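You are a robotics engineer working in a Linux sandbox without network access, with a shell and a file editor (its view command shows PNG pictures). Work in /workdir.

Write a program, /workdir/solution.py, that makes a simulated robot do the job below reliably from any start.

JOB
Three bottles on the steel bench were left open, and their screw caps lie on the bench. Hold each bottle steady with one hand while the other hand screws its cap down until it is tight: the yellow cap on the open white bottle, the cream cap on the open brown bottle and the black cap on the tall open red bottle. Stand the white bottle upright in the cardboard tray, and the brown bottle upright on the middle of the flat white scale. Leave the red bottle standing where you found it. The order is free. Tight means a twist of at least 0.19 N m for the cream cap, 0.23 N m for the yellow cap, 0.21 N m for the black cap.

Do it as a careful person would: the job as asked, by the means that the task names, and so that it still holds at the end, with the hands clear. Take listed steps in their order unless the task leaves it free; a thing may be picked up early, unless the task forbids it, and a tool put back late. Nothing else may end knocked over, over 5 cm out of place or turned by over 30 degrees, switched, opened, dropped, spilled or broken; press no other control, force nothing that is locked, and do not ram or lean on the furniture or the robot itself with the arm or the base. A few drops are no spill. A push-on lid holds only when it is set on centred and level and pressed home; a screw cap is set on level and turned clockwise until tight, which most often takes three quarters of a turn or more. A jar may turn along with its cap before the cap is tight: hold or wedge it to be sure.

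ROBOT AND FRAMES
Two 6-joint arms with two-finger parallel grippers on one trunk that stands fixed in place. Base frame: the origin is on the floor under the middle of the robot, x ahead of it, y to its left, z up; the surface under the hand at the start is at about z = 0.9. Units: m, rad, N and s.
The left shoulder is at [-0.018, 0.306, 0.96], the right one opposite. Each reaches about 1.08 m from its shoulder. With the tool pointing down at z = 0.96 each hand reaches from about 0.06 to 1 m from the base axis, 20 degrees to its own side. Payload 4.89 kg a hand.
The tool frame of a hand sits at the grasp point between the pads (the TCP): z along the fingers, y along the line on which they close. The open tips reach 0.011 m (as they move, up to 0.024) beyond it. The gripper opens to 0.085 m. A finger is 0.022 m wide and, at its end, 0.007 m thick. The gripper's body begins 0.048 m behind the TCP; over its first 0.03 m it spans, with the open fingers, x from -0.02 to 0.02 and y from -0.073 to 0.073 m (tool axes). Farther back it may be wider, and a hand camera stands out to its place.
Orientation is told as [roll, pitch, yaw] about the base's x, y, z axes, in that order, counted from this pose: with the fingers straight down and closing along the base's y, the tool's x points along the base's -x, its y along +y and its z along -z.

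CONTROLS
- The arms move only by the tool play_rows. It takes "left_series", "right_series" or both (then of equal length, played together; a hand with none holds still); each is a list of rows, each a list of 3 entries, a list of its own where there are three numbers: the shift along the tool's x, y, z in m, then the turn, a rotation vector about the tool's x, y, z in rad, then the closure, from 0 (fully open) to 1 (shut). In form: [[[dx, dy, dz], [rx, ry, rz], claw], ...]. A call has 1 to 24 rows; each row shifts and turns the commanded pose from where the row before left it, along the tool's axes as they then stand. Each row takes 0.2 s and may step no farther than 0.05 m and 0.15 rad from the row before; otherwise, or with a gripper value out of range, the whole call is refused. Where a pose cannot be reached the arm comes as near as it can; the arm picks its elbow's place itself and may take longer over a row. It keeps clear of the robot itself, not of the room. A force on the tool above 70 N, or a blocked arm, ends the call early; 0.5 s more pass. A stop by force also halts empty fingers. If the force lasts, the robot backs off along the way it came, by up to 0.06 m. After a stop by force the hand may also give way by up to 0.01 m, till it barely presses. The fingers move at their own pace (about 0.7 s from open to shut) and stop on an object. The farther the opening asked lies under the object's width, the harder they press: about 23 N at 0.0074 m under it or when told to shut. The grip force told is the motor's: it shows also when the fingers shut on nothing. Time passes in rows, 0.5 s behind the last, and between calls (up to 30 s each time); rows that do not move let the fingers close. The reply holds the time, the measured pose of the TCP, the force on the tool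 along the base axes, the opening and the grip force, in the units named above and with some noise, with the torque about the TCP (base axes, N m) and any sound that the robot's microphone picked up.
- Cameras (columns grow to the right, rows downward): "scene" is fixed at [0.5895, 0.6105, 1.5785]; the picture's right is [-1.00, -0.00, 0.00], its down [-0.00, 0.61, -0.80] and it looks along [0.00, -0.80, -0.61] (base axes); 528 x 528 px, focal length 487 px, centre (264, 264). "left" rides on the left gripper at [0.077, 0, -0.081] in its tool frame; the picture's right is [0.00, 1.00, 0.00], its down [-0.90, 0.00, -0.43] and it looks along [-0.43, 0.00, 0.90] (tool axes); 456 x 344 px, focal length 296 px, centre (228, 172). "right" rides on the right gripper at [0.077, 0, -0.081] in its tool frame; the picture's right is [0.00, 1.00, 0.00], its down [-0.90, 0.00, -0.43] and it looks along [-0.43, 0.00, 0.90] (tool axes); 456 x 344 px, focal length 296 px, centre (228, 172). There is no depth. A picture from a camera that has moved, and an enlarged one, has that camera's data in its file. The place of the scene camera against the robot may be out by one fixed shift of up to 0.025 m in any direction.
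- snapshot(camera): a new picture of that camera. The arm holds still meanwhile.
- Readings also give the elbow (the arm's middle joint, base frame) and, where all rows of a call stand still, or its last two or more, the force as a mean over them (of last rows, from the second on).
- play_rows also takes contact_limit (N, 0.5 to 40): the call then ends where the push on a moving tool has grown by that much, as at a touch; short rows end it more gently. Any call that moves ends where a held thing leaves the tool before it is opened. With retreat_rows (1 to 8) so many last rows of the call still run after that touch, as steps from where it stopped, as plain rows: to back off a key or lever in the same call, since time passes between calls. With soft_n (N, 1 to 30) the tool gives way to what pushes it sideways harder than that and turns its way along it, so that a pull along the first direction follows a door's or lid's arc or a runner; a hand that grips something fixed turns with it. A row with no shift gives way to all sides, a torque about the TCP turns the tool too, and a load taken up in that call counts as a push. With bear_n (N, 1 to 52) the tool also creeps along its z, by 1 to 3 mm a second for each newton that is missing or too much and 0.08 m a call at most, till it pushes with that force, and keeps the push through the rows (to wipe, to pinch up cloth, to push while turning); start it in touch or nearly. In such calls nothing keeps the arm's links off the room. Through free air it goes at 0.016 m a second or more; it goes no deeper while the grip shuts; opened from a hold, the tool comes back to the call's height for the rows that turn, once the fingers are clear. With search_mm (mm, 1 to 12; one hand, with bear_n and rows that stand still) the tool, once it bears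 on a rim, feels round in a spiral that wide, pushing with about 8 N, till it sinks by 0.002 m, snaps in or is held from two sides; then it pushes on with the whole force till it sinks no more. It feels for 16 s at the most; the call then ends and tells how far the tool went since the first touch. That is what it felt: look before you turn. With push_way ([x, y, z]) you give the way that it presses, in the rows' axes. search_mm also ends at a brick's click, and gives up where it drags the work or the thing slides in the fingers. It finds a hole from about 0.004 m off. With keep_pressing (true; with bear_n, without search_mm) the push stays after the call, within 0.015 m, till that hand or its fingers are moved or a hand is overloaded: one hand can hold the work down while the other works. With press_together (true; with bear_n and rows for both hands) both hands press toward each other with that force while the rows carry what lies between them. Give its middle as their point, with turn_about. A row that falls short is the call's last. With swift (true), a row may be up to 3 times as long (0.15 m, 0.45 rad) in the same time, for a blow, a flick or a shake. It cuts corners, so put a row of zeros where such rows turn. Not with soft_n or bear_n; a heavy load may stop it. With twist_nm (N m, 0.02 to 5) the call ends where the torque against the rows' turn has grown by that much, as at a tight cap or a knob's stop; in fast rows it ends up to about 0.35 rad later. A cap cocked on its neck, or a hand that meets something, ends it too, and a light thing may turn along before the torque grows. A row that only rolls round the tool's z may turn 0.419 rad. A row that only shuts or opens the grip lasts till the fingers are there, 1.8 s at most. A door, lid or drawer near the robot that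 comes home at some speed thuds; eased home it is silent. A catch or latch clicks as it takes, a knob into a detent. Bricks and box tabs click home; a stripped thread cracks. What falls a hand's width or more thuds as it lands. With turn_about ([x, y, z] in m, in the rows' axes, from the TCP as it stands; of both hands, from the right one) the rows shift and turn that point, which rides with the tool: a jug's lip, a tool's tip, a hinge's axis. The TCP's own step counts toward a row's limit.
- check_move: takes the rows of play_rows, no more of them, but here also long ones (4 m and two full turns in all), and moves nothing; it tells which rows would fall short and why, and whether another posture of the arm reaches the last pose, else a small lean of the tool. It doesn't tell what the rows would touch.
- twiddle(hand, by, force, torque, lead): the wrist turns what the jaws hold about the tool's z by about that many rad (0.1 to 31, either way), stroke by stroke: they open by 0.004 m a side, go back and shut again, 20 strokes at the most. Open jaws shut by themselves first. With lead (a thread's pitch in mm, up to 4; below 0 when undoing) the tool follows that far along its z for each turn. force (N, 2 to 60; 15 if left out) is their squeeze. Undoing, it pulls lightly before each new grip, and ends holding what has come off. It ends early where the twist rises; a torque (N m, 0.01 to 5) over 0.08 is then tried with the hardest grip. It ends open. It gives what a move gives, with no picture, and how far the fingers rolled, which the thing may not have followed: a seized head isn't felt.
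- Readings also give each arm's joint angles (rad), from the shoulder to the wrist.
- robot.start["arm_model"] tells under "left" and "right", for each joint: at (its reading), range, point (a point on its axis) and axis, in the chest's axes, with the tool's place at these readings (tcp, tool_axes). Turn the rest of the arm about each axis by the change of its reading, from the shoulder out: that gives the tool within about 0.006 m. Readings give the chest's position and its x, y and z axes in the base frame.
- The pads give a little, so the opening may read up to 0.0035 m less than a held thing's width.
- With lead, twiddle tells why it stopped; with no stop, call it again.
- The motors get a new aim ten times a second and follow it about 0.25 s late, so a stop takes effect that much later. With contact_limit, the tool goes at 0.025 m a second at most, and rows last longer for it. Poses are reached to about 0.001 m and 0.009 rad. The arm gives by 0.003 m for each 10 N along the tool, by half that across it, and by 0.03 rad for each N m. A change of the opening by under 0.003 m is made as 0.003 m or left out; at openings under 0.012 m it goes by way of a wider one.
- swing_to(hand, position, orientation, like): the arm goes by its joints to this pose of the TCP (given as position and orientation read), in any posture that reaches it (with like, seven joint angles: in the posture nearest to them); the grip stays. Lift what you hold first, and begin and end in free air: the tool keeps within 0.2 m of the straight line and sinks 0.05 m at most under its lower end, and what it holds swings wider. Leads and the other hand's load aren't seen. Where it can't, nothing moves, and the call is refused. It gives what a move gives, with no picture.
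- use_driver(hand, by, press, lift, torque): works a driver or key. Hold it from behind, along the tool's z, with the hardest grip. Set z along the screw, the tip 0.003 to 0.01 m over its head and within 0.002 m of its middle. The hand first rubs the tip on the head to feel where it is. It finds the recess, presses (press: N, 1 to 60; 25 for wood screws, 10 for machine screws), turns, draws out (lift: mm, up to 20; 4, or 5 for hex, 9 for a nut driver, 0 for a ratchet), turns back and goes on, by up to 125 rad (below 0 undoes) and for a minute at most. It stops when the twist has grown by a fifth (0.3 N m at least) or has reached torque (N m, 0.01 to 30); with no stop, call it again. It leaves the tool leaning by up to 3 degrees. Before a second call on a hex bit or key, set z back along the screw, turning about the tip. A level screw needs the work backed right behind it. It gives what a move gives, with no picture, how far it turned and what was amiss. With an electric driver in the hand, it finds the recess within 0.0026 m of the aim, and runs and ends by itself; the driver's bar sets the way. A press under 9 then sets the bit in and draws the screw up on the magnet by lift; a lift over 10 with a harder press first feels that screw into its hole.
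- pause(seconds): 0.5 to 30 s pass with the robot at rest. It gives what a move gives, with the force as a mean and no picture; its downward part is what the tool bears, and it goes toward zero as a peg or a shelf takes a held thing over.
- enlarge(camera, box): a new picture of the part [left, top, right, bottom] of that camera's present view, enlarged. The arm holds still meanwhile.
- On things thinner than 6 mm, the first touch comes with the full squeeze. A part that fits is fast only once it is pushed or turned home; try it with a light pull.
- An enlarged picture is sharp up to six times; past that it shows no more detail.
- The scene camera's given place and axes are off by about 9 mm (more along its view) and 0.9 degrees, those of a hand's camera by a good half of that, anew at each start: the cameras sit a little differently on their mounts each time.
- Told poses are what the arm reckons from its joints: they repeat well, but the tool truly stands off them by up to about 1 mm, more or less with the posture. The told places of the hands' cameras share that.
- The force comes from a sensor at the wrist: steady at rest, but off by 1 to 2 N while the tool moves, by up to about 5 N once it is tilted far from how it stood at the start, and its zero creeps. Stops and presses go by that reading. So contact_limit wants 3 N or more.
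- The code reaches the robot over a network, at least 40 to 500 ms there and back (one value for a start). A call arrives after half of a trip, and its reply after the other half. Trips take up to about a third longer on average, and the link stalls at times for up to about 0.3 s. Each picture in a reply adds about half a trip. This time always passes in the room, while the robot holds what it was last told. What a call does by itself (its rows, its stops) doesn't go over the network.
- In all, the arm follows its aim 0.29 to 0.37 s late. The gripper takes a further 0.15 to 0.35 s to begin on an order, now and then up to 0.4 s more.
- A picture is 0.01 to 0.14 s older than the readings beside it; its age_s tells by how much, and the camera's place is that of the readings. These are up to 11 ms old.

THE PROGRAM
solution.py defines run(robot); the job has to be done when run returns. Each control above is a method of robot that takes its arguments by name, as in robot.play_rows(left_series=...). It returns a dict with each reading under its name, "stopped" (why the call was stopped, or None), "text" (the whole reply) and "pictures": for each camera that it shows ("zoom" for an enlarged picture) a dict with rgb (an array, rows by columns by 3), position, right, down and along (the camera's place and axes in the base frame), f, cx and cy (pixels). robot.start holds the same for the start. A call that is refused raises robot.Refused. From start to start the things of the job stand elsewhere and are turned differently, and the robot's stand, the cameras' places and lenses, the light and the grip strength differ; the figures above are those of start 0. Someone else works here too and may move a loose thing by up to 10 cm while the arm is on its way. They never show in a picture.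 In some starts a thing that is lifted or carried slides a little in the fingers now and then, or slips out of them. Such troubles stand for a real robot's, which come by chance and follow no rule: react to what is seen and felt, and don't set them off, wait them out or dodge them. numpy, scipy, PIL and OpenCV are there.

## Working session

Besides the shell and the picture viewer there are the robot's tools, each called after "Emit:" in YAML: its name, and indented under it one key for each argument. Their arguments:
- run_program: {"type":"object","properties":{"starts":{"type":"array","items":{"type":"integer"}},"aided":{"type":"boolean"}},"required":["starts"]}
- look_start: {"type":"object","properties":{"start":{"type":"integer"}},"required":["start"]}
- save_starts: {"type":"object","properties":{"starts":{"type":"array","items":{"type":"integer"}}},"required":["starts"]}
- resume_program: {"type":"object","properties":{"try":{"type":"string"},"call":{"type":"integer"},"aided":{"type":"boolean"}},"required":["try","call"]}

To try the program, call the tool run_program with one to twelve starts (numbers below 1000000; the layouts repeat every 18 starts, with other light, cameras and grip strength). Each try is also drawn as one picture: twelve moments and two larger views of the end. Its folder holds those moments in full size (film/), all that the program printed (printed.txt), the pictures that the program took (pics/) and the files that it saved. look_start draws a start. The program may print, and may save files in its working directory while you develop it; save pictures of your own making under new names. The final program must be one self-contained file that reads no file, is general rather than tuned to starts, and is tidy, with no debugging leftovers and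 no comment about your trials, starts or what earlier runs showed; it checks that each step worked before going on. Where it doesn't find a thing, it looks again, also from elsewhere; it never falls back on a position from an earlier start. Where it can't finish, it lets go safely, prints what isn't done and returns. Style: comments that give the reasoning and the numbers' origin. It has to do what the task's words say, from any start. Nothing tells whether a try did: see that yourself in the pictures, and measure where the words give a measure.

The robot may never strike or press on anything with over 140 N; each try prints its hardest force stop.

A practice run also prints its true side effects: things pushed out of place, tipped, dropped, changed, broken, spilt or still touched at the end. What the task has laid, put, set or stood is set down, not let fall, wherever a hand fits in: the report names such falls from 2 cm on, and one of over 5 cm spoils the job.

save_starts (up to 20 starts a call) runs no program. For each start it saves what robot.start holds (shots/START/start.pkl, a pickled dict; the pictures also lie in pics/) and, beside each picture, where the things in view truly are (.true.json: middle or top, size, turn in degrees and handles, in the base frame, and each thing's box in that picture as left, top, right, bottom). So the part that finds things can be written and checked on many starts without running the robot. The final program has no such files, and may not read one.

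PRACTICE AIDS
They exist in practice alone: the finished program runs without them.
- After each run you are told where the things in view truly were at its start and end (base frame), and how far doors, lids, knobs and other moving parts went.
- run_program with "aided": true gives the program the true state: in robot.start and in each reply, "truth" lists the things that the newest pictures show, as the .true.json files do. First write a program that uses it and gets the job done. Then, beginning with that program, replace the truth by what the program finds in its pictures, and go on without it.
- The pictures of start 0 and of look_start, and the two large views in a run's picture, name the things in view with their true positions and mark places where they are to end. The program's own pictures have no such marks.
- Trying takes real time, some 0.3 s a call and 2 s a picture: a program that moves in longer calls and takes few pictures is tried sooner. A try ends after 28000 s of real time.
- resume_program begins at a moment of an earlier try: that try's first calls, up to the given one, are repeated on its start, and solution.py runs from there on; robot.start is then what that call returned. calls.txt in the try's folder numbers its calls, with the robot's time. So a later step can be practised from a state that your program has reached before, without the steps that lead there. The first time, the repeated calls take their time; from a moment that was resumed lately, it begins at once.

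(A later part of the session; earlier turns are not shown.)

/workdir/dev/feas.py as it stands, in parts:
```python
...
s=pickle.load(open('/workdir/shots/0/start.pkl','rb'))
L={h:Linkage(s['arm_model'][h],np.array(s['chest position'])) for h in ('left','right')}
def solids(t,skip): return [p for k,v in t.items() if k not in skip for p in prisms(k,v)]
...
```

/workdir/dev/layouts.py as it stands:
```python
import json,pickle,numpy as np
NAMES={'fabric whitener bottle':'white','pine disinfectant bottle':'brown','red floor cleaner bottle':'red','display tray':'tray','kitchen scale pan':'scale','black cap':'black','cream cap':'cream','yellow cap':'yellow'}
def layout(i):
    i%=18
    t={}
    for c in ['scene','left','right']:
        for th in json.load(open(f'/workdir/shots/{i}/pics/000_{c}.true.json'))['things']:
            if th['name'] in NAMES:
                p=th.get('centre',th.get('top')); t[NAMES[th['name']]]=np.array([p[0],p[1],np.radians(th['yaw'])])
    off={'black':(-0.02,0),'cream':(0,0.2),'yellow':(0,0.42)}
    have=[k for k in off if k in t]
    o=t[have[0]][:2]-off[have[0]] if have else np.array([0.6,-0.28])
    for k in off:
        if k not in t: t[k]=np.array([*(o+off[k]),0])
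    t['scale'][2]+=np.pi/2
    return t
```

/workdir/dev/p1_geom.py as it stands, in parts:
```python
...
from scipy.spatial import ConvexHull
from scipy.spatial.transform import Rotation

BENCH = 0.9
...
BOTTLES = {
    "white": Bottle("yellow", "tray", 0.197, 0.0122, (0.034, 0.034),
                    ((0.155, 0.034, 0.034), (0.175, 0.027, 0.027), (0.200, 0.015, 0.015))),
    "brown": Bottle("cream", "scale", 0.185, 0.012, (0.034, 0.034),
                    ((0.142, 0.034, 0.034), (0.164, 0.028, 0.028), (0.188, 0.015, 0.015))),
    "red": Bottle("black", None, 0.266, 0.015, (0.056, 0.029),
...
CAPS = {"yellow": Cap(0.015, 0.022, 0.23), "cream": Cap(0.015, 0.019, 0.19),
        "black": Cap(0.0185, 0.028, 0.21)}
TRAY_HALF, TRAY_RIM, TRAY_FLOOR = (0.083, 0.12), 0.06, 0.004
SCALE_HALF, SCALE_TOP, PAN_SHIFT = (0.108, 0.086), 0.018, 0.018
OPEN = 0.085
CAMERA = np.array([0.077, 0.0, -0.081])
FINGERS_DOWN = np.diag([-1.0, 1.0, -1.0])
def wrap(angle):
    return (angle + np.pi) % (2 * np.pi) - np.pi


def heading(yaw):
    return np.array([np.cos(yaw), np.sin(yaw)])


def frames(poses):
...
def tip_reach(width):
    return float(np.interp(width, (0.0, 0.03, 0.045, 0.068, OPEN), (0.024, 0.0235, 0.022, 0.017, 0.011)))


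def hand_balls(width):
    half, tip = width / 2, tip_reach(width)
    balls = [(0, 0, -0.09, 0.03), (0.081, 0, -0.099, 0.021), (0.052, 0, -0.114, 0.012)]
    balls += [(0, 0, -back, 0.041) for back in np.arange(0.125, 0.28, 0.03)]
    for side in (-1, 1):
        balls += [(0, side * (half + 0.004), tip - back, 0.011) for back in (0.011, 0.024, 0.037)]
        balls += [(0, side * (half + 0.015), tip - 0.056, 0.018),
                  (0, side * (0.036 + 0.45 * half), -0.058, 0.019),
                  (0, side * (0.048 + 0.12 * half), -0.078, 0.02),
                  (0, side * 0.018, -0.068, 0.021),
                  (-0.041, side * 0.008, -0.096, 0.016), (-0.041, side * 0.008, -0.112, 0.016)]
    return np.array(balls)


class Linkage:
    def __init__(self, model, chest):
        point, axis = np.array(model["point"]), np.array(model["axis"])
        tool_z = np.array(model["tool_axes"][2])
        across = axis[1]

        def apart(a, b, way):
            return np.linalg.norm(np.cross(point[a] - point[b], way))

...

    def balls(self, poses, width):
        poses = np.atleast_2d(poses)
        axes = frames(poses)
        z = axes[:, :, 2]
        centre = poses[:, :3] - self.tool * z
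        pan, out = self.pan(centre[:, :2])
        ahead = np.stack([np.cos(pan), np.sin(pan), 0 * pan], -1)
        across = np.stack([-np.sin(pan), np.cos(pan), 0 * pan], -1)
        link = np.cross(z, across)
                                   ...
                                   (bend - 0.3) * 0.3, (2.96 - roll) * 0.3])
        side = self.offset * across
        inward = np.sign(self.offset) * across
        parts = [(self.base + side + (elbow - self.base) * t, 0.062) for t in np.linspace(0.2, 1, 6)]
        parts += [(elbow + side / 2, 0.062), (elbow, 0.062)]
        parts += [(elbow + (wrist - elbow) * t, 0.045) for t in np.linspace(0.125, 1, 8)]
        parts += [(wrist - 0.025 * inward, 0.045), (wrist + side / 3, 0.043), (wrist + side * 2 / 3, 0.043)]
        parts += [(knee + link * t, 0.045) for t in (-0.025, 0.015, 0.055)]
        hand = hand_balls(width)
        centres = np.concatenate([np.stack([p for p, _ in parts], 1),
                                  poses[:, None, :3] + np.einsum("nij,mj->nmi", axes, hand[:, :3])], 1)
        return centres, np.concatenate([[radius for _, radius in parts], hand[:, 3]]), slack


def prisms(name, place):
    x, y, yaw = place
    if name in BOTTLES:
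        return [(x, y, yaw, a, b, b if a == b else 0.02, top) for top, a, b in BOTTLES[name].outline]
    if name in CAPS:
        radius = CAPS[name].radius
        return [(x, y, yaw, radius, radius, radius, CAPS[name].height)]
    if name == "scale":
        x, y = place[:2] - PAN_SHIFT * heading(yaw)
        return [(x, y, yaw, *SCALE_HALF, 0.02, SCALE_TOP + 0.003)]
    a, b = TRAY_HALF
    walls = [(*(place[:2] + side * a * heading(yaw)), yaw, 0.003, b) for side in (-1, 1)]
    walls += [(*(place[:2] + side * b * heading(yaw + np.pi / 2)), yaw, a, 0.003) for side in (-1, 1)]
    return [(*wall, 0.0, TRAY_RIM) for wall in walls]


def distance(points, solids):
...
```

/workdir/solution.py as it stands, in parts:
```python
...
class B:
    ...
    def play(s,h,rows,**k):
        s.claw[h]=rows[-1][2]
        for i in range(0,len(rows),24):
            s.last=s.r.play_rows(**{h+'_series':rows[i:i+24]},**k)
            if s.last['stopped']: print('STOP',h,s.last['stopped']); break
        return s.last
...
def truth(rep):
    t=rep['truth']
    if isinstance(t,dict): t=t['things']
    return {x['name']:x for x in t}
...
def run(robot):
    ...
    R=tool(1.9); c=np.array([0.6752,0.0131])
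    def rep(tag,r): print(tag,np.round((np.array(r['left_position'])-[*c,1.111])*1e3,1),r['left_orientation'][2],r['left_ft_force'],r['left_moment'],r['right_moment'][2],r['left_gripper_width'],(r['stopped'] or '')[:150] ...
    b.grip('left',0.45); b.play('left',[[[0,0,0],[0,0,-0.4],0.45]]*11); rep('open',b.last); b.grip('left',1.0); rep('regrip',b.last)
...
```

```bash
cd /workdir; df -h . | tail -1; python3 - <<'E'
s=open('dev/p1_geom.py').read()
s=s.replace("from scipy.spatial.transform import Rotation","from scipy.spatial.distance import cdist\nfrom scipy.spatial.transform import Rotation")
s=s.replace("TRAY_HALF, TRAY_RIM, TRAY_FLOOR = (0.083, 0.12), 0.06, 0.004","TRAY_HALF, TRAY_RIM, TRAY_FLOOR = (0.0825, 0.12), 0.055, 0.004")
s=s.replace("(0.108, 0.086), 0.018","(0.11, 0.085), 0.018")
s=s.replace("def balls(self, poses, width):","def balls(self, poses, hand):").replace("        hand = hand_balls(width)\n","")
s=s.replace("x, y, yaw = place\n","x, y, yaw, foot = place\n").replace("b if a == b else 0.02, top) for top","b if a == b else 0.02, foot + top) for top").replace("radius, radius, radius, CAPS[name].height)","radius, radius, radius, foot + CAPS[name].height)")
open('dev/p1_geom.py','w').write(s)
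s=open('dev/layouts.py').read()
s=s.replace("    return t\n","    return {k:np.append(v,0.) for k,v in t.items()}\n")
open('dev/layouts.py','w').write(s)
E
cat > dev/p3_motion.py <<'E'


class Setback(Exception):
    """A step did not work out, so the job has to look again and plan anew."""


def sample(path, step, turn):
    poses = [np.asarray(path[0], float)]
    for a, b in itertools.pairwise(np.asarray(path, float)):
        count = max(np.linalg.norm(b[:3] - a[:3]) / step, np.linalg.norm(b[3:] - a[3:]) / turn, 1)
        poses.extend(np.linspace(a, b, int(np.ceil(count)) + 1)[1:])
    return np.array(poses)


def shifted(pose, up=0.0, back=0.0):
    return pose + [*(-back * heading(pose[3])), up, 0, 0]


class Hand:
    def __init__(self, name, start):
        self.name = name
        self.linkage = Linkage(start["arm_model"][name], np.array(start["chest position"]))
        self.claw = 0.0
        self.load = np.zeros((0, 4))
        self.holds = None
        self.mount = np.zeros(6)
        self.calibrated = False
        self.read(start)

    def read(self, reply):
        position = np.array(reply[f"{self.name}_position"])
        self.axes = Rotation.from_euler("xyz", reply[f"{self.name}_orientation"]).as_matrix() @ FINGERS_DOWN
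        _, y, z = self.axes.T
        pan = self.linkage.pan((position - self.linkage.tool * z)[:2])[0]
        yaw = pan + wrap(np.arctan2(-y[0], y[1]) - pan)
        self.pose = np.array([*position, yaw, np.arctan2(z[:2] @ heading(yaw), -z[2])])
        self.width = reply[f"{self.name}_gripper_width"]
        self.force = np.array(reply.get(f"{self.name}_mean force", reply[f"{self.name}_ft_force"]))
        self.twist = reply[f"{self.name}_moment"][2]

    def shape(self, width=None):
        return np.vstack([hand_balls(self.width if width is None else width), self.load])

    def facing(self, xy):
        return float(self.linkage.pan(xy[:2])[0])


class Rig:
    TIGHTEST = 0.005
    ROOMY = 0.045

    def __init__(self, robot):
        self.robot = robot
        self.hands = [Hand(name, robot.start) for name in ("left", "right")]
        self.places = {}

    def other(self, hand):
        return self.hands[1 - self.hands.index(hand)]

    def call(self, control, **options):
        try:
            reply = getattr(self.robot, control)(**options)
        except self.robot.Refused as refusal:
            raise Setback(f"{control} was refused: {refusal}") from refusal
        if "left_position" in reply:
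            for hand in self.hands:
                hand.read(reply)
        return reply

    def play(self, hand, rows, **options):
        for first in range(0, len(rows), 24):
            reply = self.call("play_rows", **{f"{hand.name}_series": rows[first:first + 24]}, **options)
            if reply["stopped"]:
                break
        return reply["stopped"]

    def move(self, hand, *path, step=0.04, turn=0.14, **options):
        poses = sample([hand.pose, *path], step, turn)
        axes = frames(poses)
        axes[0] = hand.axes
        rows = [[(a.T @ (q[:3] - p[:3])).tolist(), Rotation.from_matrix(a.T @ b).as_rotvec().tolist(), hand.claw]
                for p, q, a, b in zip(poses, poses[1:], axes, axes[1:])]
        stopped = self.play(hand, rows, **options)
        miss = np.abs(hand.pose - poses[-1])
        if not options and (miss[:3].max() > 0.006 or miss[3:].max() > 0.05):
            raise Setback(f"the {hand.name} hand fell short ({stopped})")
        return stopped

    def settle(self, hand, pose):
        for _ in range(3):
            self.move(hand, pose, step=0.02)
            if np.linalg.norm((hand.pose - pose) * (1, 1, 1, 0, 0.1)) < 0.0007:
                break

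    def jaws(self, hand, width):
        hand.claw = float(np.clip(1 - width / OPEN, 0, 1))
        self.play(hand, [[[0, 0, 0], [0, 0, 0], hand.claw]])

    def solids(self, ignore=()):
        held = [hand.holds for hand in self.hands if hand.holds in CAPS]
        return [solid for name, place in self.places.items() if name not in (*ignore, *held)
                for solid in prisms(name, place)]

    def room(self, hand, poses, shape=None, ignore=(), partner=None):
        shape = hand.shape() if shape is None else shape
        poses = np.asarray(poses, float)
        centres, radii, slack = hand.linkage.balls(poses.reshape(-1, 5), shape)
        gaps = distance(centres, self.solids(ignore)) - radii
        bulky = len(radii) - len(shape) + BULKY
        gaps[:, :bulky] = np.minimum(gaps, centres[..., 2] - radii - BENCH + 0.012)[:, :bulky]
        if "scale" in self.places:
            gaps = np.minimum(gaps, self.back_limit() - centres[..., 0] - radii)
        if partner is None:
            other = self.other(hand)
            partner = other.linkage.balls(other.pose, other.shape())
        if len(partner):
            for ball, radius in zip(partner[0][0], partner[1]):
                gaps = np.minimum(gaps, cdist(centres.reshape(-1, 3), [ball]).reshape(gaps.shape) - radii - radius)
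        return np.minimum(gaps.min(1), 2 * slack).reshape(poses.shape[:-1])

    def back_limit(self):
        return max(place[0] for place in self.places.values()) + 0.09

    def cost(self, hand, path, **options):
        poses = sample(path, 0.025, 0.15)
        room = self.room(hand, poses, **options)
        if room.min() < min(self.TIGHTEST, room[0] - 0.001):
            return np.inf
        steps = np.linalg.norm(np.diff(poses, axis=0) * (1, 1, 1, 0.15, 0.15), axis=1)
        return float(steps @ (1 + 40 * np.maximum(0, 1 - room[1:] / self.ROOMY) ** 2))

    def travel(self, hand, goal, **options):
        start, goal = hand.pose, np.asarray(goal, float)
        paths = [[start, goal]]
        for high, inward in itertools.product((0.0, 1.17, 1.23, 1.29, 1.36), (0.0, 0.15, 0.3)):
            first, last = start.copy(), goal.copy()
            first[2] = last[2] = max(high, start[2], goal[2])
            ends = [np.append(p[:2] + inward * (hand.linkage.base[:2] - p[:2]), p[2:]) for p in (first, last)]
            middle = (ends[0] + ends[1]) / 2
            paths += [[start, *ends, goal], [start, first, middle, last, goal],
                      [start, first, ends[1], goal], [start, ends[0], last, goal]]
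        costs = [self.cost(hand, path, **options) for path in paths]
        if min(costs) == np.inf:
            raise Setback(f"the {hand.name} hand has no clear way")
        self.move(hand, *paths[int(np.argmin(costs))][1:])

    def park(self, hand):
        side = np.sign(hand.linkage.base[1])
        rest = np.array([0.38, side * 0.42, 1.3, 0.0, 0.0])
        if np.abs(hand.pose - rest).max() > 0.02:
            self.travel(hand, rest)
E
python3 - <<'E'
s=open('/workdir/dev/p1_geom.py').read()
a=s.index("def hand_balls"); b=s.index("class Linkage")
s=s[:a]+'''def hand_balls(width):
    half, tip = width / 2, tip_reach(width)
    balls = [(0, 0, -0.09, 0.03), (0.081, 0, -0.099, 0.021), (0.052, 0, -0.114, 0.012)]
    balls += [(0, 0, -back, 0.041) for back in np.arange(0.125, 0.28, 0.03)]
    for side in (-1, 1):
        balls += [(0, side * (half + 0.015), tip - 0.056, 0.018),
                  (0, side * (0.036 + 0.45 * half), -0.058, 0.019),
                  (0, side * (0.048 + 0.12 * half), -0.078, 0.02),
                  (0, side * 0.018, -0.068, 0.021),
                  (-0.041, side * 0.008, -0.096, 0.016), (-0.041, side * 0.008, -0.112, 0.016)]
    balls += [(0, side * (half + 0.004), tip - back, 0.011) for side in (-1, 1) for back in (0.011, 0.024, 0.037)]
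    return np.array(balls)


BULKY = len(hand_balls(OPEN)) - 6


'''+s[b:]
open('/workdir/dev/p1_geom.py','w').write(s)
E
cat > dev/p4_job.py <<'E'


HOLD_LEAN = np.radians(65)
HOVER = 0.075
CAP_BELOW = 0.0275


def hold_pose(name, place, yaw):
    height, behind = (0.135, 0.028) if name == "red" else (0.09, 0.003)
    return np.array([*(place[:2] - behind * heading(yaw)), BENCH + place[3] + height, yaw, HOLD_LEAN])


def pinch_pose(xy, z, yaw, lean):
    pose = np.array([*xy[:2], z + 0.01 * np.sin(lean), yaw, lean])
    pose[:3] -= 0.0185 * frames(pose)[:, 2]
    return pose


def cap_pose(place, yaw, lean=0.0):
    return pinch_pose(place, BENCH + place[3] + 0.009, yaw, lean)


def mouth(name, place):
    return np.array([*place[:2], BENCH + place[3] + BOTTLES[name].height])


def withdrawn(pose, by):
    return pose - [*(by * frames(pose)[:, 2]), 0, 0]


def load_balls(name, place, pose):
    if name in CAPS:
        balls = np.array([[0, 0, CAPS[name].height / 2, CAPS[name].radius]])
    else:
        a, b = BOTTLES[name].half
        along = {-(a - b), a - b}
        balls = [(u, 0, h, b) for u in along for h in np.arange(b, BOTTLES[name].height - b, 0.03)]
        balls += [(u + (b - 0.008) * np.cos(t), (b - 0.008) * np.sin(t), 0.008, 0.008)
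                  for u in along for t in np.arange(8) * np.pi / 4]
        balls = np.array(balls)
    centres = Rotation.from_euler("z", place[2]).apply(balls[:, :3]) + [*place[:2], BENCH + place[3]]
    return np.column_stack([(centres - pose[:3]) @ frames(pose), balls[:, 3]])


Grip = namedtuple("Grip", "height lean width")


class Job(Eyes):
    def __init__(self, robot):
        super().__init__(robot)
        self.tight = set()
        self.home = None
        self.random = np.random.default_rng(0)

    # ---- caps on the bench

    def cap_grips(self, hand, cap, place, lean, partner=None):
        yaws = hand.facing(place) + np.radians(np.arange(-150, 151, 10))
        grips = np.array([cap_pose(place, yaw, lean) for yaw in yaws])
        ways = np.array([[withdrawn(grip, by) for by in (0, 0.03, 0.06, 0.09, 0.15)] for grip in grips])
        room = self.room(hand, ways, hand_balls(2 * CAPS[cap].radius + 0.02), [cap], partner).min(1)
        sight = self.sight(ways[:, 2], [*place[:2], BENCH + place[3] + CAPS[cap].height], [cap])
        score = np.minimum(np.minimum(room, sight), 0.03) - 0.002 * np.abs(yaws)
        best = score.argmax()
        return grips[best], min(room[best], sight[best])

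    def pick_cap(self, hand, cap, lean):
        diameter = 2 * CAPS[cap].radius
        self.jaws(hand, diameter + 0.02)
        for _ in range(5):
            place = self.places[cap]
            grip, room = self.cap_grips(hand, cap, place, lean)
            if room < self.TIGHTEST:
                raise Setback(f"there is no room to take the {cap} cap")
            self.travel(hand, withdrawn(grip, 0.06))
            if np.linalg.norm(self.pinpoint(hand, cap)[:2] - place[:2]) < 0.004:
                break
        else:
            raise Setback(f"the {cap} cap is not seen twice in one place")
        grip = cap_pose(self.places[cap], *grip[3:])
        self.settle(hand, withdrawn(grip, 0.035))
        if self.move(hand, grip, step=0.005, contact_limit=8):
            raise Setback(f"the fingers met something beside the {cap} cap")
        self.jaws(hand, 0)
        if abs(hand.width - diameter) > 0.003:
            raise Setback(f"the fingers did not close on the {cap} cap")
        hand.holds, hand.load = cap, load_balls(cap, self.places[cap], grip)
        return grip

    def free_spot(self, hand, cap):
        hull = ConvexHull([place[:2] for place in self.places.values()]).equations
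        here = self.places[cap]
        for reach in (0.04, 0.06, 0.08, 0.11, 0.14):
            spots = [here + [*(reach * heading(way)), 0, 0] for way in np.radians(np.arange(0, 360, 22.5))]
            spots = [spot for spot in spots if (hull[:, :2] @ spot[:2] + hull[:, 2]).max() < 0.035]
            rooms = [self.cap_grips(hand, cap, spot, 0.0)[1] for spot in spots]
            if spots and max(rooms) > 0.02:
                return spots[int(np.argmax(rooms))]
        raise Setback(f"there is no free spot for the {cap} cap")

    def put_cap(self, hand, spot, yaw, lean):
        cap = hand.holds
        down = cap_pose(spot, yaw, lean)
        self.travel(hand, shifted(down, up=0.012))
        self.move(hand, shifted(down, up=-0.002), step=0.003, contact_limit=4)
        self.places[cap] = spot
        self.let_go(hand)

    def fetch_cap(self, hand, cap):
        for _ in range(3):
            if self.cap_grips(hand, cap, self.places[cap], 0.0)[1] >= 0.012:
                grip = self.pick_cap(hand, cap, 0.0)
                self.move(hand, shifted(grip, up=0.05), step=0.02)
                return
            leans = np.radians((20, 30, 40))
            rooms = [self.cap_grips(hand, cap, self.places[cap], lean)[1] for lean in leans]
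            grip = self.pick_cap(hand, cap, leans[int(np.argmax(np.minimum(rooms, 0.02)))])
            self.move(hand, shifted(grip, up=0.012), step=0.01)
            self.put_cap(hand, self.free_spot(hand, cap), *grip[3:])
        raise Setback(f"the {cap} cap cannot be taken from straight above")

    def let_go(self, hand):
        name, hand.holds, hand.load = hand.holds, None, np.zeros((0, 4))
        self.jaws(hand, min(OPEN, hand.width + 0.02))
        if hand.width > 0.07:
            self.move(hand, shifted(hand.pose, up=0.01, back=0.075), step=0.02)
        else:
            self.move(hand, withdrawn(hand.pose, 0.05), step=0.02)

    # ---- holding and screwing

    def hold_options(self, name, place, capper):
        holder = self.other(capper)
        if name == "red":
            yaws = holder.facing(place) + wrap(place[2] + np.array([0, np.pi]) - holder.facing(place))
        else:
            yaws = holder.facing(place) + np.radians(np.arange(-70, 71, 10))
        top = mouth(name, place)
        over = np.array([[*top[:2], top[2] + up, capper.facing(place), 0] for up in (0.01, HOVER)])
        cap = BOTTLES[name].cap
        reach = self.room(capper, over, hand_balls(0.03), [name, cap], ()).min()
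        ways = np.array([[shifted(hold_pose(name, place, yaw), up, back)
                          for up, back in ((0, 0), (0, 0.035), (0, 0.07), (0.08, 0.07))] for yaw in yaws])
        room = self.room(holder, ways, hand_balls(OPEN), [name, cap],
                         capper.linkage.balls(over[0], hand_balls(0.03))).min(1)
        score = np.minimum(room, 0.04) - 0.004 * np.abs(yaws - holder.facing(place) / 2)
        best = score.argmax()
        return min(room[best], reach), yaws[best]

    def plan_hold(self, name, place):
        options = [(*self.hold_options(name, place, capper), capper) for capper in self.hands]
        return max(options, key=lambda option: min(option[0], 0.025)
                   - 0.001 * np.linalg.norm(place[:2] - option[2].linkage.base[:2]))

    def bring_in_reach(self, name):
        here = self.places[name]
        turns = np.radians((0, -20, 20, -40, 40, -65, 65)) if name == "red" else (0.0,)
        shifts = [reach * heading(way) for reach in (0.04, 0.08, 0.13, 0.2)
                  for way in np.radians(np.arange(90, 271, 30))] + [np.zeros(2)]
        for shift, turn in sorted(itertools.product(shifts, turns),
                                  key=lambda change: np.linalg.norm(change[0]) + 0.05 * abs(change[1])):
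            spot = np.array([*(here[:2] + shift), here[2] + turn, 0.0])
            if self.plan_hold(name, spot)[0] >= 0.025 and self.plan_carry(name, spot):
                if name == "red" and self.home is None:
                    self.home = here
                return self.carry(name, spot)
        raise Setback(f"there is no place where both hands reach the {name} bottle")

    def hover(self, capper, name):
        top = mouth(name, self.places[name])
        yaws = capper.facing(top) + np.radians(np.arange(-60, 61, 15))
        poses = np.array([[*top[:2], top[2] + HOVER, yaw, 0] for yaw in yaws])
        room = np.minimum(self.room(capper, poses), self.sight(poses, top, [name]))
        self.travel(capper, poses[(np.minimum(room, 0.03) - 0.003 * np.abs(yaws - yaws.mean())).argmax()])

    def check_cap(self, hand):
        if abs(hand.width - 2 * CAPS[hand.holds].radius) > 0.003:
            cap, hand.holds, hand.load = hand.holds, None, np.zeros((0, 4))
            del self.places[cap]
            raise Setback(f"the {cap} cap has left the fingers")

    def hold(self, capper, name):
        holder = self.other(capper)
        self.jaws(holder, OPEN)
        for _ in range(5):
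            place = self.places[name]
            room, yaw = self.hold_options(name, place, capper)
            if room < 0.01:
                raise Setback(f"the {name} bottle now stands out of reach")
            self.hover(capper, name)
            self.check_cap(capper)
            if np.linalg.norm(self.pinpoint(capper, name)[:2] - place[:2]) > 0.01:
                continue
            place = self.places[name]
            self.travel(holder, shifted(hold_pose(name, place, yaw), back=0.07))
            if np.linalg.norm(self.pinpoint(capper, name)[:2] - place[:2]) < 0.005:
                break
        else:
            raise Setback(f"the {name} bottle is not seen twice in one place")
        self.move(holder, hold_pose(name, self.places[name], yaw), step=0.015)
        self.jaws(holder, 0)
        if abs(holder.width - 2 * BOTTLES[name].half[1]) > 0.006:
            raise Setback(f"the fingers did not close on the {name} bottle")
        holder.holds = name

    def stroke_range(self, capper, name):
        top = mouth(name, self.places[name])
        yaws = capper.facing(top) + np.linspace(-2.8, 2.8, 57)
        poses = np.array([[*top[:2], top[2] + 0.004 - CAPS[BOTTLES[name].cap].height + CAP_BELOW, yaw, 0]
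                          for yaw in yaws])
        room = self.room(capper, poses, hand_balls(0.045), [name, BOTTLES[name].cap])
        for least in (0.015, 0.008, 0.003):
            runs, count = ndimage.label(room > least)
            if count:
                free = yaws[runs == 1 + np.bincount(runs)[1:].argmax()]
                if free[-1] - free[0] > 1.2:
                    return free[-1], free[0]
        raise Setback(f"there is no room to turn the hand over the {name} bottle")

    def seat(self, capper, name, yaw):
        top = mouth(name, self.places[name])
        self.move(capper, np.array([*top[:2], top[2] + HOVER, yaw, 0]))
        self.check_cap(capper)
        top = mouth(name, self.pinpoint(capper, name))
        rim = np.array([*top[:2], top[2] + CAP_BELOW, yaw, 0])
        depth = CAPS[capper.holds].height - 0.009
        self.settle(capper, shifted(rim, up=0.012))
        touched = self.move(capper, shifted(rim, up=-depth - 0.006), step=0.002, contact_limit=4)
        log("touch", name, touched is not None, (capper.pose - rim) * 1e3, capper.force)
        if capper.pose[2] > rim[2] - depth + 0.003:
            stopped = self.play(capper, [[[0, 0, 0], [0, 0, 0], 1.0]] * 3, bear_n=8, search_mm=6)
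            log("search", stopped, (capper.pose - rim) * 1e3, capper.force)
        if capper.pose[2] > rim[2] - 0.005:
            raise Setback(f"the cap did not go over the neck of the {name} bottle")

    def screw(self, capper, name, first, last):
        cap = CAPS[BOTTLES[name].cap]
        centre, turned, seated = capper.pose[:2], 0.0, capper.pose[2]
        for _ in range(12):
            self.jaws(capper, 2 * cap.radius + 0.014)
            self.move(capper, np.array([*centre, capper.pose[2], first, 0]), turn=0.14)
            zero = capper.twist
            self.jaws(capper, 0)
            count = int(np.ceil((first - last - 0.8) / 0.2))
            stopped = self.play(capper, [[[0, 0, 0], [0, 0, (first - last - 0.8) / count], 1.0]] * count,
                                bear_n=5, twist_nm=0.1)
            turned += first - capper.pose[3]
            log("stroke", turned, (capper.pose[2] - seated) * 1e3, capper.twist - zero, capper.force, stopped)
            if stopped:
                twists = []
                while capper.pose[3] > last and (not twists or twists[-1] < cap.tight + 0.1):
                    self.play(capper, [[[0, 0, 0], [0, 0, 0.05], 1.0]] + [[[0, 0, 0], [0, 0, 0], 1.0]] * 2)
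                    twists.append(capper.twist - zero)
                    turned += 0.05
                log("twists", np.round(twists, 2), turned, (capper.pose[2] - seated) * 1e3)
                if max(twists) >= cap.tight + 0.05:
                    return
        raise Setback(f"the cap of the {name} bottle did not get tight")

    def cap_bottle(self, name):
        cap = BOTTLES[name].cap
        if self.plan_hold(name, self.places[name])[0] < 0.012:
            self.bring_in_reach(name)
        _, _, capper = self.plan_hold(name, self.places[name])
        holder = self.other(capper)
        self.park(holder)
        self.calibrate(capper, name)
        self.fetch_cap(capper, cap)
        self.hold(capper, name)
        first, last = self.stroke_range(capper, name)
        self.seat(capper, name, first)
        self.screw(capper, name, first, last)
        self.tight.add(name)
        del self.places[cap]
        self.let_go(capper)
        self.let_go(holder)

    # ---- carrying

    def carry_grips(self, name):
        bottle = BOTTLES[name]
        top = 2 * (CAPS[bottle.cap].radius if name in self.tight else bottle.neck)
        grips = [Grip(bottle.height - 0.007, np.radians(lean), top) for lean in (0, 20, 35)]
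        if name != "red":
            height = 0.138 if name == "white" else 0.112
            grips = [Grip(height, np.radians(lean), 0.067) for lean in (55, 63)] + grips
        return grips

    def grip_pose(self, grip, place, yaw):
        z = BENCH + place[3] + grip.height
        if grip.width > 0.05:
            return np.array([*(place[:2] - 0.003 * heading(yaw)), z, yaw, grip.lean])
        return pinch_pose(place, z, yaw, grip.lean)

    def stand_off(self, grip, pose):
        return shifted(pose, up=0.01, back=0.075) if grip.width > 0.05 else withdrawn(pose, 0.06)

    def grip_room(self, hand, name, grip, place, yaws, partner):
        poses = np.array([self.grip_pose(grip, place, yaw) for yaw in yaws])
        ways = np.array([np.linspace(pose, self.stand_off(grip, pose), 3) for pose in poses])
        return poses, self.room(hand, ways, hand_balls(min(OPEN, grip.width + 0.02)), [name], partner).min(1)

    def carry_path(self, hand, name, grip, starts, target, shape, partner):
        turn = target[2] - self.places[name][2]
        yaws = hand.facing(target) + np.radians(np.arange(-80, 81, 10))
        pairs = []
        for start, room in starts:
            ends, rooms = self.grip_room(hand, name, grip, target, [start[3] + wrap(turn)] if name == "red" else yaws,
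                                         partner) if name == "red" or not pairs else (ends, rooms)
            pairs += [(start, end, min(room, there)) for end, there in zip(ends, rooms)]
        pairs = sorted((pair for pair in pairs if pair[2] > self.TIGHTEST),
                       key=lambda pair: 0.006 * abs(pair[0][3] - pair[1][3]) - min(pair[2], 0.04))[:24]
        best = (np.inf, None)
        for attempt in range(120 if pairs else 0):
            start, end, room = pairs[attempt % len(pairs)]
            via = (start + end) / 2
            if attempt >= len(pairs):
                via += self.random.normal(size=5) * (0.08, 0.08, 0, 0.3, 0)
            path = np.array([start, via, end])
            low = sample(path, 0.02, 0.15)
            under = max([top for *shape_, top in self.solids([name, *BOTTLES])
                         if distance(low[:, :3] * (1, 1, 0), [(*shape_, top)]).min() < 0.05], default=0.0)
            path[:, 2] = start[2] - self.places[name][3] + max(under, self.places[name][3], target[3]) + 0.014
            cost = self.cost(hand, path, shape=shape, ignore=[name], partner=partner)
            cost += 6 * max(0, 1 - room / self.ROOMY) ** 2 + 3 * under
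            if cost < best[0]:
                best = (cost, [start, *path, end])
        return best

    def plan_carry(self, name, target):
        place, best = self.places[name], (np.inf,)
        for hand, grip in itertools.product(self.hands, self.carry_grips(name)):
            poses, rooms = self.grip_room(hand, name, grip, place,
                                          hand.facing(place) + np.radians(np.arange(-80, 81, 10)), ())
            shape = np.vstack([hand_balls(grip.width), load_balls(name, place, poses[0])])
            cost, path = self.carry_path(hand, name, grip, list(zip(poses, rooms)), target, shape, ())
            cost += 1.0 * (grip.width < 0.05)
            if cost < best[0]:
                best = (cost, hand, grip, path)
        log("carry plan", name, best[0], best[1].name if len(best) > 1 else None, best[2:])
        return best[1:]

    def carry(self, name, target):
        goal = BOTTLES[name].goal if target is None else None

        def aim():
            return self.stand(name) if goal else target

        for _ in range(4):
            place, spot = self.places[name], aim()
            plan = self.plan_carry(name, spot)
            if not plan:
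                raise Setback(f"there is no clear way to carry the {name} bottle")
            hand, grip, path = plan
            watcher = self.other(hand)
            self.park(watcher)
            self.jaws(hand, min(OPEN, grip.width + 0.02))
            self.travel(hand, self.stand_off(grip, path[0]))
            if np.linalg.norm(self.pinpoint(hand, name)[:2] - place[:2]) < 0.008:
                break
        else:
            raise Setback(f"the {name} bottle is not seen twice in one place")
        start = self.grip_pose(grip, self.places[name], path[0][3])
        self.move(hand, start, step=0.015)
        empty = hand.force[2]
        self.jaws(hand, 0)
        if abs(hand.width - grip.width) > 0.006:
            raise Setback(f"the fingers did not close on the {name} bottle")
        hand.holds, hand.load = name, load_balls(name, self.places[name], start)
        self.move(hand, path[1], step=0.01)
        log("lifted", name, hand.force[2] - empty, hand.width)
        self.glance(hand)
        self.move(hand, path[2], step=0.02, turn=0.1)
        log("via", name, hand.force[2] - empty, hand.width)
        self.glance(hand)
        self.move(hand, path[3], step=0.02, turn=0.1)
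        log("over", name, hand.force[2] - empty, hand.width)
        self.glance(hand)
        if goal:
            self.watch(watcher, goal)
        touched = self.move(hand, shifted(path[4], up=-0.006), step=0.004, contact_limit=5)
        log("down", name, touched is not None, (hand.pose - path[4]) * 1e3, hand.force[2] - empty)
        self.places[name] = spot
        self.let_go(hand)

    def stand(self, name):
        goal = BOTTLES[name].goal
        return np.array([*self.places[goal][:2], 0.0, TRAY_FLOOR if goal == "tray" else SCALE_TOP])

    # ---- the whole job

    def recover(self):
        for hand in sorted(self.hands, key=lambda hand: hand.holds not in CAPS):
            if hand.holds in CAPS:
                self.move(hand, shifted(hand.pose, up=0.03))
                spot = self.places[hand.holds]
                self.put_cap(hand, spot, self.cap_grips(hand, hand.holds, spot, 0.0)[0][3], 0.0)
            else:
                self.let_go(hand)
        for hand in self.hands:
            self.park(hand)

    def work(self):
        self.survey()
        for name in BOTTLES:
            for _ in range(3):
                try:
                    if name not in self.tight:
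                        self.cap_bottle(name)
                    if BOTTLES[name].goal:
                        self.carry(name, None)
                    elif self.home is not None:
                        self.carry(name, self.home)
                    break
                except Setback as setback:
                    print("setback:", setback)
                    self.glance(self.hands[0]); self.glance(self.hands[1])
                    self.recover()
                    self.survey()
        for hand in self.hands:
            self.park(hand)
        self.survey()


def run(robot):
    Job(robot).work()
E
cat > dev/p3b_eyes_aided.py <<'E'


import pickle
LOG = []
def log(*a):
    print(*[np.round(x, 3).tolist() if isinstance(x, (np.ndarray, float)) else (x[:70] if isinstance(x, str) else x) for x in a])
NAMES={'fabric whitener bottle':'white','pine disinfectant bottle':'brown','red floor cleaner bottle':'red','display tray':'tray','kitchen scale pan':'scale','black cap':'black','cream cap':'cream','yellow cap':'yellow'}
class Eyes(Rig):
    def __init__(self, robot):
        super().__init__(robot)
        self.truth = {}; self.raw = {}; self.count = 0
        self.take(robot.start)
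        for hand in self.hands:
            self.keep(hand, robot.start["pictures"][hand.name], "start")

    def take(self, reply):
        for th in reply.get("truth", []):
            if th["name"] in NAMES:
                n = NAMES[th["name"]]; p = th.get("centre", th.get("top"))
                foot = th["foot_top_z"][0] - BENCH if "foot_top_z" in th else 0.0
                new = np.array([p[0], p[1], np.radians(th["yaw"]) + (np.pi / 2 if n == "scale" else 0), foot])
                if n in self.truth and np.linalg.norm(new[:2] - self.truth[n][:2]) > 0.008 and n not in [h.holds for h in self.hands]:
                    log("TRUTH MOVED", n, self.truth[n], new, th.get("tilt"), "hands", self.hands[0].pose, self.hands[1].pose)
                self.truth[n] = new; self.raw[n] = th

    def call(self, control, **options):
        reply = super().call(control, **options)
        self.take(reply)
        odd = [k for k in reply if not k.startswith(("left", "right", "chest", "text", "truth", "pict", "stopped", "time", "taken", "the left", "the right")) and "times;" not in k]
        if odd or (reply.get("stopped") and "contact_limit" not in options and "bear_n" not in options):
            log("ODD", control, reply.get("time_s"), str(reply.get("stopped"))[:200].split("\n"), {k: reply[k] for k in odd})
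        return reply

    def keep(self, hand, pic, tag):
        self.count += 1
        cv2.imwrite(f"v{self.count:03d}.png", np.ascontiguousarray(pic["rgb"][:, :, ::-1]))
        LOG.append(dict(n=self.count, tag=tag, cam=hand.name, pic={k: v for k, v in pic.items() if k != "rgb"}, truth=dict(self.truth), raw=dict(self.raw),
                        hands={h.name: dict(pose=h.pose, axes=h.axes, width=h.width, holds=h.holds, load=h.load) for h in self.hands}))
        pickle.dump(LOG, open("views.pkl", "wb"))

    def glance(self, hand, tag="glance"):
        pic = self.call("snapshot", camera=hand.name)["pictures"][hand.name]
        self.keep(hand, pic, tag)
        if hand.holds and hand.holds in self.raw:
            th = self.raw[hand.holds]
            log("  held", hand.holds, "rel", (np.array(th["centre"]) - hand.pose[:3]) * 1e3, "tilt", th.get("tilt"), "w", hand.width)
        return pic

    def sight(self, poses, point, ignore):
        eyes = poses[:, :3] + frames(poses) @ CAMERA
        return distance(np.linspace(eyes, np.broadcast_to(point, eyes.shape), 8), self.solids(ignore)).min(0)

    def vantage(self, hand, xy, aside=0.0):
        way = xy[:2] - hand.linkage.base[:2]
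        far, bearing = np.linalg.norm(way), np.arctan2(way[1], way[0]) + aside
        off = max(0.15, far - 0.62)
        lean = max(0.0, np.arctan2(off + 0.07, 0.5) - 0.45)
        return np.array([*(xy[:2] - off * heading(bearing)), 1.33, bearing, lean])

    def watch(self, hand, name):
        try:
            self.travel(hand, self.vantage(hand, self.places[name]))
        except Setback as s:
            log("no vantage", str(s))
        self.glance(hand, "watch " + name)

    def survey(self):
        for hand, pose in zip(self.hands, ([0.56, 0.2, 1.34, -0.15, 0], [0.6, -0.24, 1.34, 0.1, 0])):
            self.travel(hand, np.array(pose, float))
            self.glance(hand, "survey")
        if len(self.truth) < 8:
            self.call("snapshot", camera="scene")
        for n, p in self.truth.items():
            if n not in [BOTTLES[b].cap for b in self.tight]:
                self.places[n] = p
        log("survey", {k: np.round(v, 3).tolist() for k, v in self.places.items()})

    def calibrate(self, hand, name):
        if hand.calibrated:
            return
        top = mouth(name, self.places[name])
        for turn, up in ((-1.57, HOVER), (1.57, HOVER), (0, HOVER)):
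            self.travel(hand, np.array([*top[:2], top[2] + up, hand.facing(top) + turn, 0]))
            self.pinpoint(hand, name, "calib")
        hand.calibrated = True

    def pinpoint(self, hand, name, tag="pin"):
        pic = self.glance(hand, f"{tag} {name}")
        self.places[name] = self.truth[name].copy()
        if name in CAPS:
            self.places[name][3] = 0
        return self.places[name]
E
cat > dev/mk.sh <<'E'
#!/bin/bash
cd /workdir; cat dev/p1_geom.py dev/p3_motion.py dev/p3b_eyes_aided.py dev/p4_job.py > solution.py; python3 -c "import ast;ast.parse(open('solution.py').read())"
E
chmod +x dev/mk.sh; dev/mk.sh
cat > dev/fake.py <<'E'
"""kinematic stand-in: moves exactly, for catching planner errors offline"""
import sys,pickle,time,numpy as np,importlib.util,os
sys.path.insert(0,'/workdir/dev'); from layouts import *
from scipy.spatial.transform import Rotation as Rot
spec=importlib.util.spec_from_file_location('sol','/workdir/solution.py'); S=importlib.util.module_from_spec(spec); spec.loader.exec_module(S)
class Fake:
    class Refused(Exception): pass
    def __init__(s,i):
        s.start=pickle.load(open(f'/workdir/shots/{i}/start.pkl','rb')); s.st={k:v for k,v in s.start.items() if k.startswith(('left','right'))}; s.n=0
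    def snapshot(s,camera): return dict(stopped=None,pictures=s.start['pictures'])
    def play_rows(s,left_series=None,right_series=None,**o):
        h='left' if left_series else 'right'; rows=left_series or right_series; s.n+=1
        assert len(rows)<=24
        p=np.array(s.st[h+'_position']); R=Rot.from_euler('xyz',s.st[h+'_orientation']).as_matrix()@S.FINGERS_DOWN
        for d,r,c in rows:
            assert np.linalg.norm(d)<=0.05 and (np.linalg.norm(r)<=0.15 or (np.hypot(r[0],r[1])==0 and abs(r[2])<0.419)),(d,r)
            p=p+R@d; R=R@Rot.from_rotvec(r).as_matrix()
        s.st[h+'_position']=list(p); s.st[h+'_orientation']=list(Rot.from_matrix(R@S.FINGERS_DOWN).as_euler('xyz'))
        w=0.085*(1-c)
        if c==1:
            lean=np.arccos(-R[2,2]); near=min(s.job.places,key=lambda n: np.linalg.norm(s.job.places[n][:2]-p[:2])+(9 if n in('tray','scale') else 0))
            w=(0.037 if near=='black' else 0.03) if lean<0.8 else (0.058 if near=='red' else 0.066)
            if s.st[h+'_gripper_width']<0.04: w=s.st[h+'_gripper_width']
            elif near=='red' and lean<0.8: w=0.037 if p[2]>1.15 and (s.job.tight>={'red'} or s.job.other(s.job.hands[h=='right']).holds) else 0.03
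        s.st[h+'_gripper_width']=w
        stop=None
        if 'twist_nm' in o: stop='twist'; s.st[h+'_moment']=[0,0,0.5]
        if c<1: s.st[h+'_moment']=[0,0,0]
        return dict(s.st,stopped=stop)
if __name__=='__main__':
  os.chdir('/tmp')
  for i in map(int,sys.argv[1:]):
    f=Fake(i); j=S.Job(f); f.job=j; j.truth=layout(i); j.keep=lambda *a:None
    ol=j.let_go
    def lg(h,ol=ol,j=j):
        if h.holds in j.places: j.truth[h.holds]=j.places[h.holds]
        ol(h)
    j.let_go=lg
    S.log=lambda *a: print('   ',a[1],round(a[2],2),a[3],np.round(a[4][0],2) if a[4] else None, np.round([a[4][1][k][3] for k in (0,2,4)],2) if a[4] else None) if a[0]=='carry plan' else (print(a) if a[0]=='no vantage' else None)
    t=time.time(); print('start',i)
    try: j.work()
    except S.Setback as e: print('FAILED',e)
    print('  calls',f.n,'cpu',round(time.time()-t,1),j.tight)
E
python3 dev/fake.py 0 3 5 12 2>&1 | tail -50
```

```text
/dev/vda        252G  1.5G   80G   2% /
/workdir/dev/fake.py:21: RuntimeWarning: invalid value encountered in arccos
  lean=np.arccos(-R[2,2]); near=min(s.job.places,key=lambda n: np.linalg.norm(s.job.places[n][:2]-p[:2])+(9 if n in('tray','scale') else 0))
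start 0
    white 2.44 left [0.14 0.96 0.07] [-0.75 -0.5  -0.64]
    brown 1.09 right [0.11 1.1  0.07] [-0.54 -0.9  -1.02]
  calls 110 cpu 28.2 {'red', 'brown', 'white'}
start 3
    white 2.37 left [0.14 0.96 0.07] [-1.02 -0.97 -0.98]
    brown 0.93 left [0.11 0.96 0.07] [-0.83 -1.01 -0.99]
  calls 108 cpu 27.0 {'red', 'brown', 'white'}
start 5
    white 2.43 left [0.14 1.1  0.07] [-1.23 -0.93 -0.92]
    brown 0.83 left [0.11 1.1  0.07] [-1.11 -1.18 -1.09]
setback: the fingers did not close on the black cap
setback: the fingers did not close on the black cap
setback: the fingers did not close on the black cap
  calls 144 cpu 37.7 {'brown', 'white'}
start 12
    white 2.36 left [0.14 0.96 0.07] [0.15 0.29 0.25]
    brown 2.35 right [0.18 0.61 0.03] [0.56 0.09 0.38]
  calls 109 cpu 25.5 {'red', 'brown', 'white'}
```

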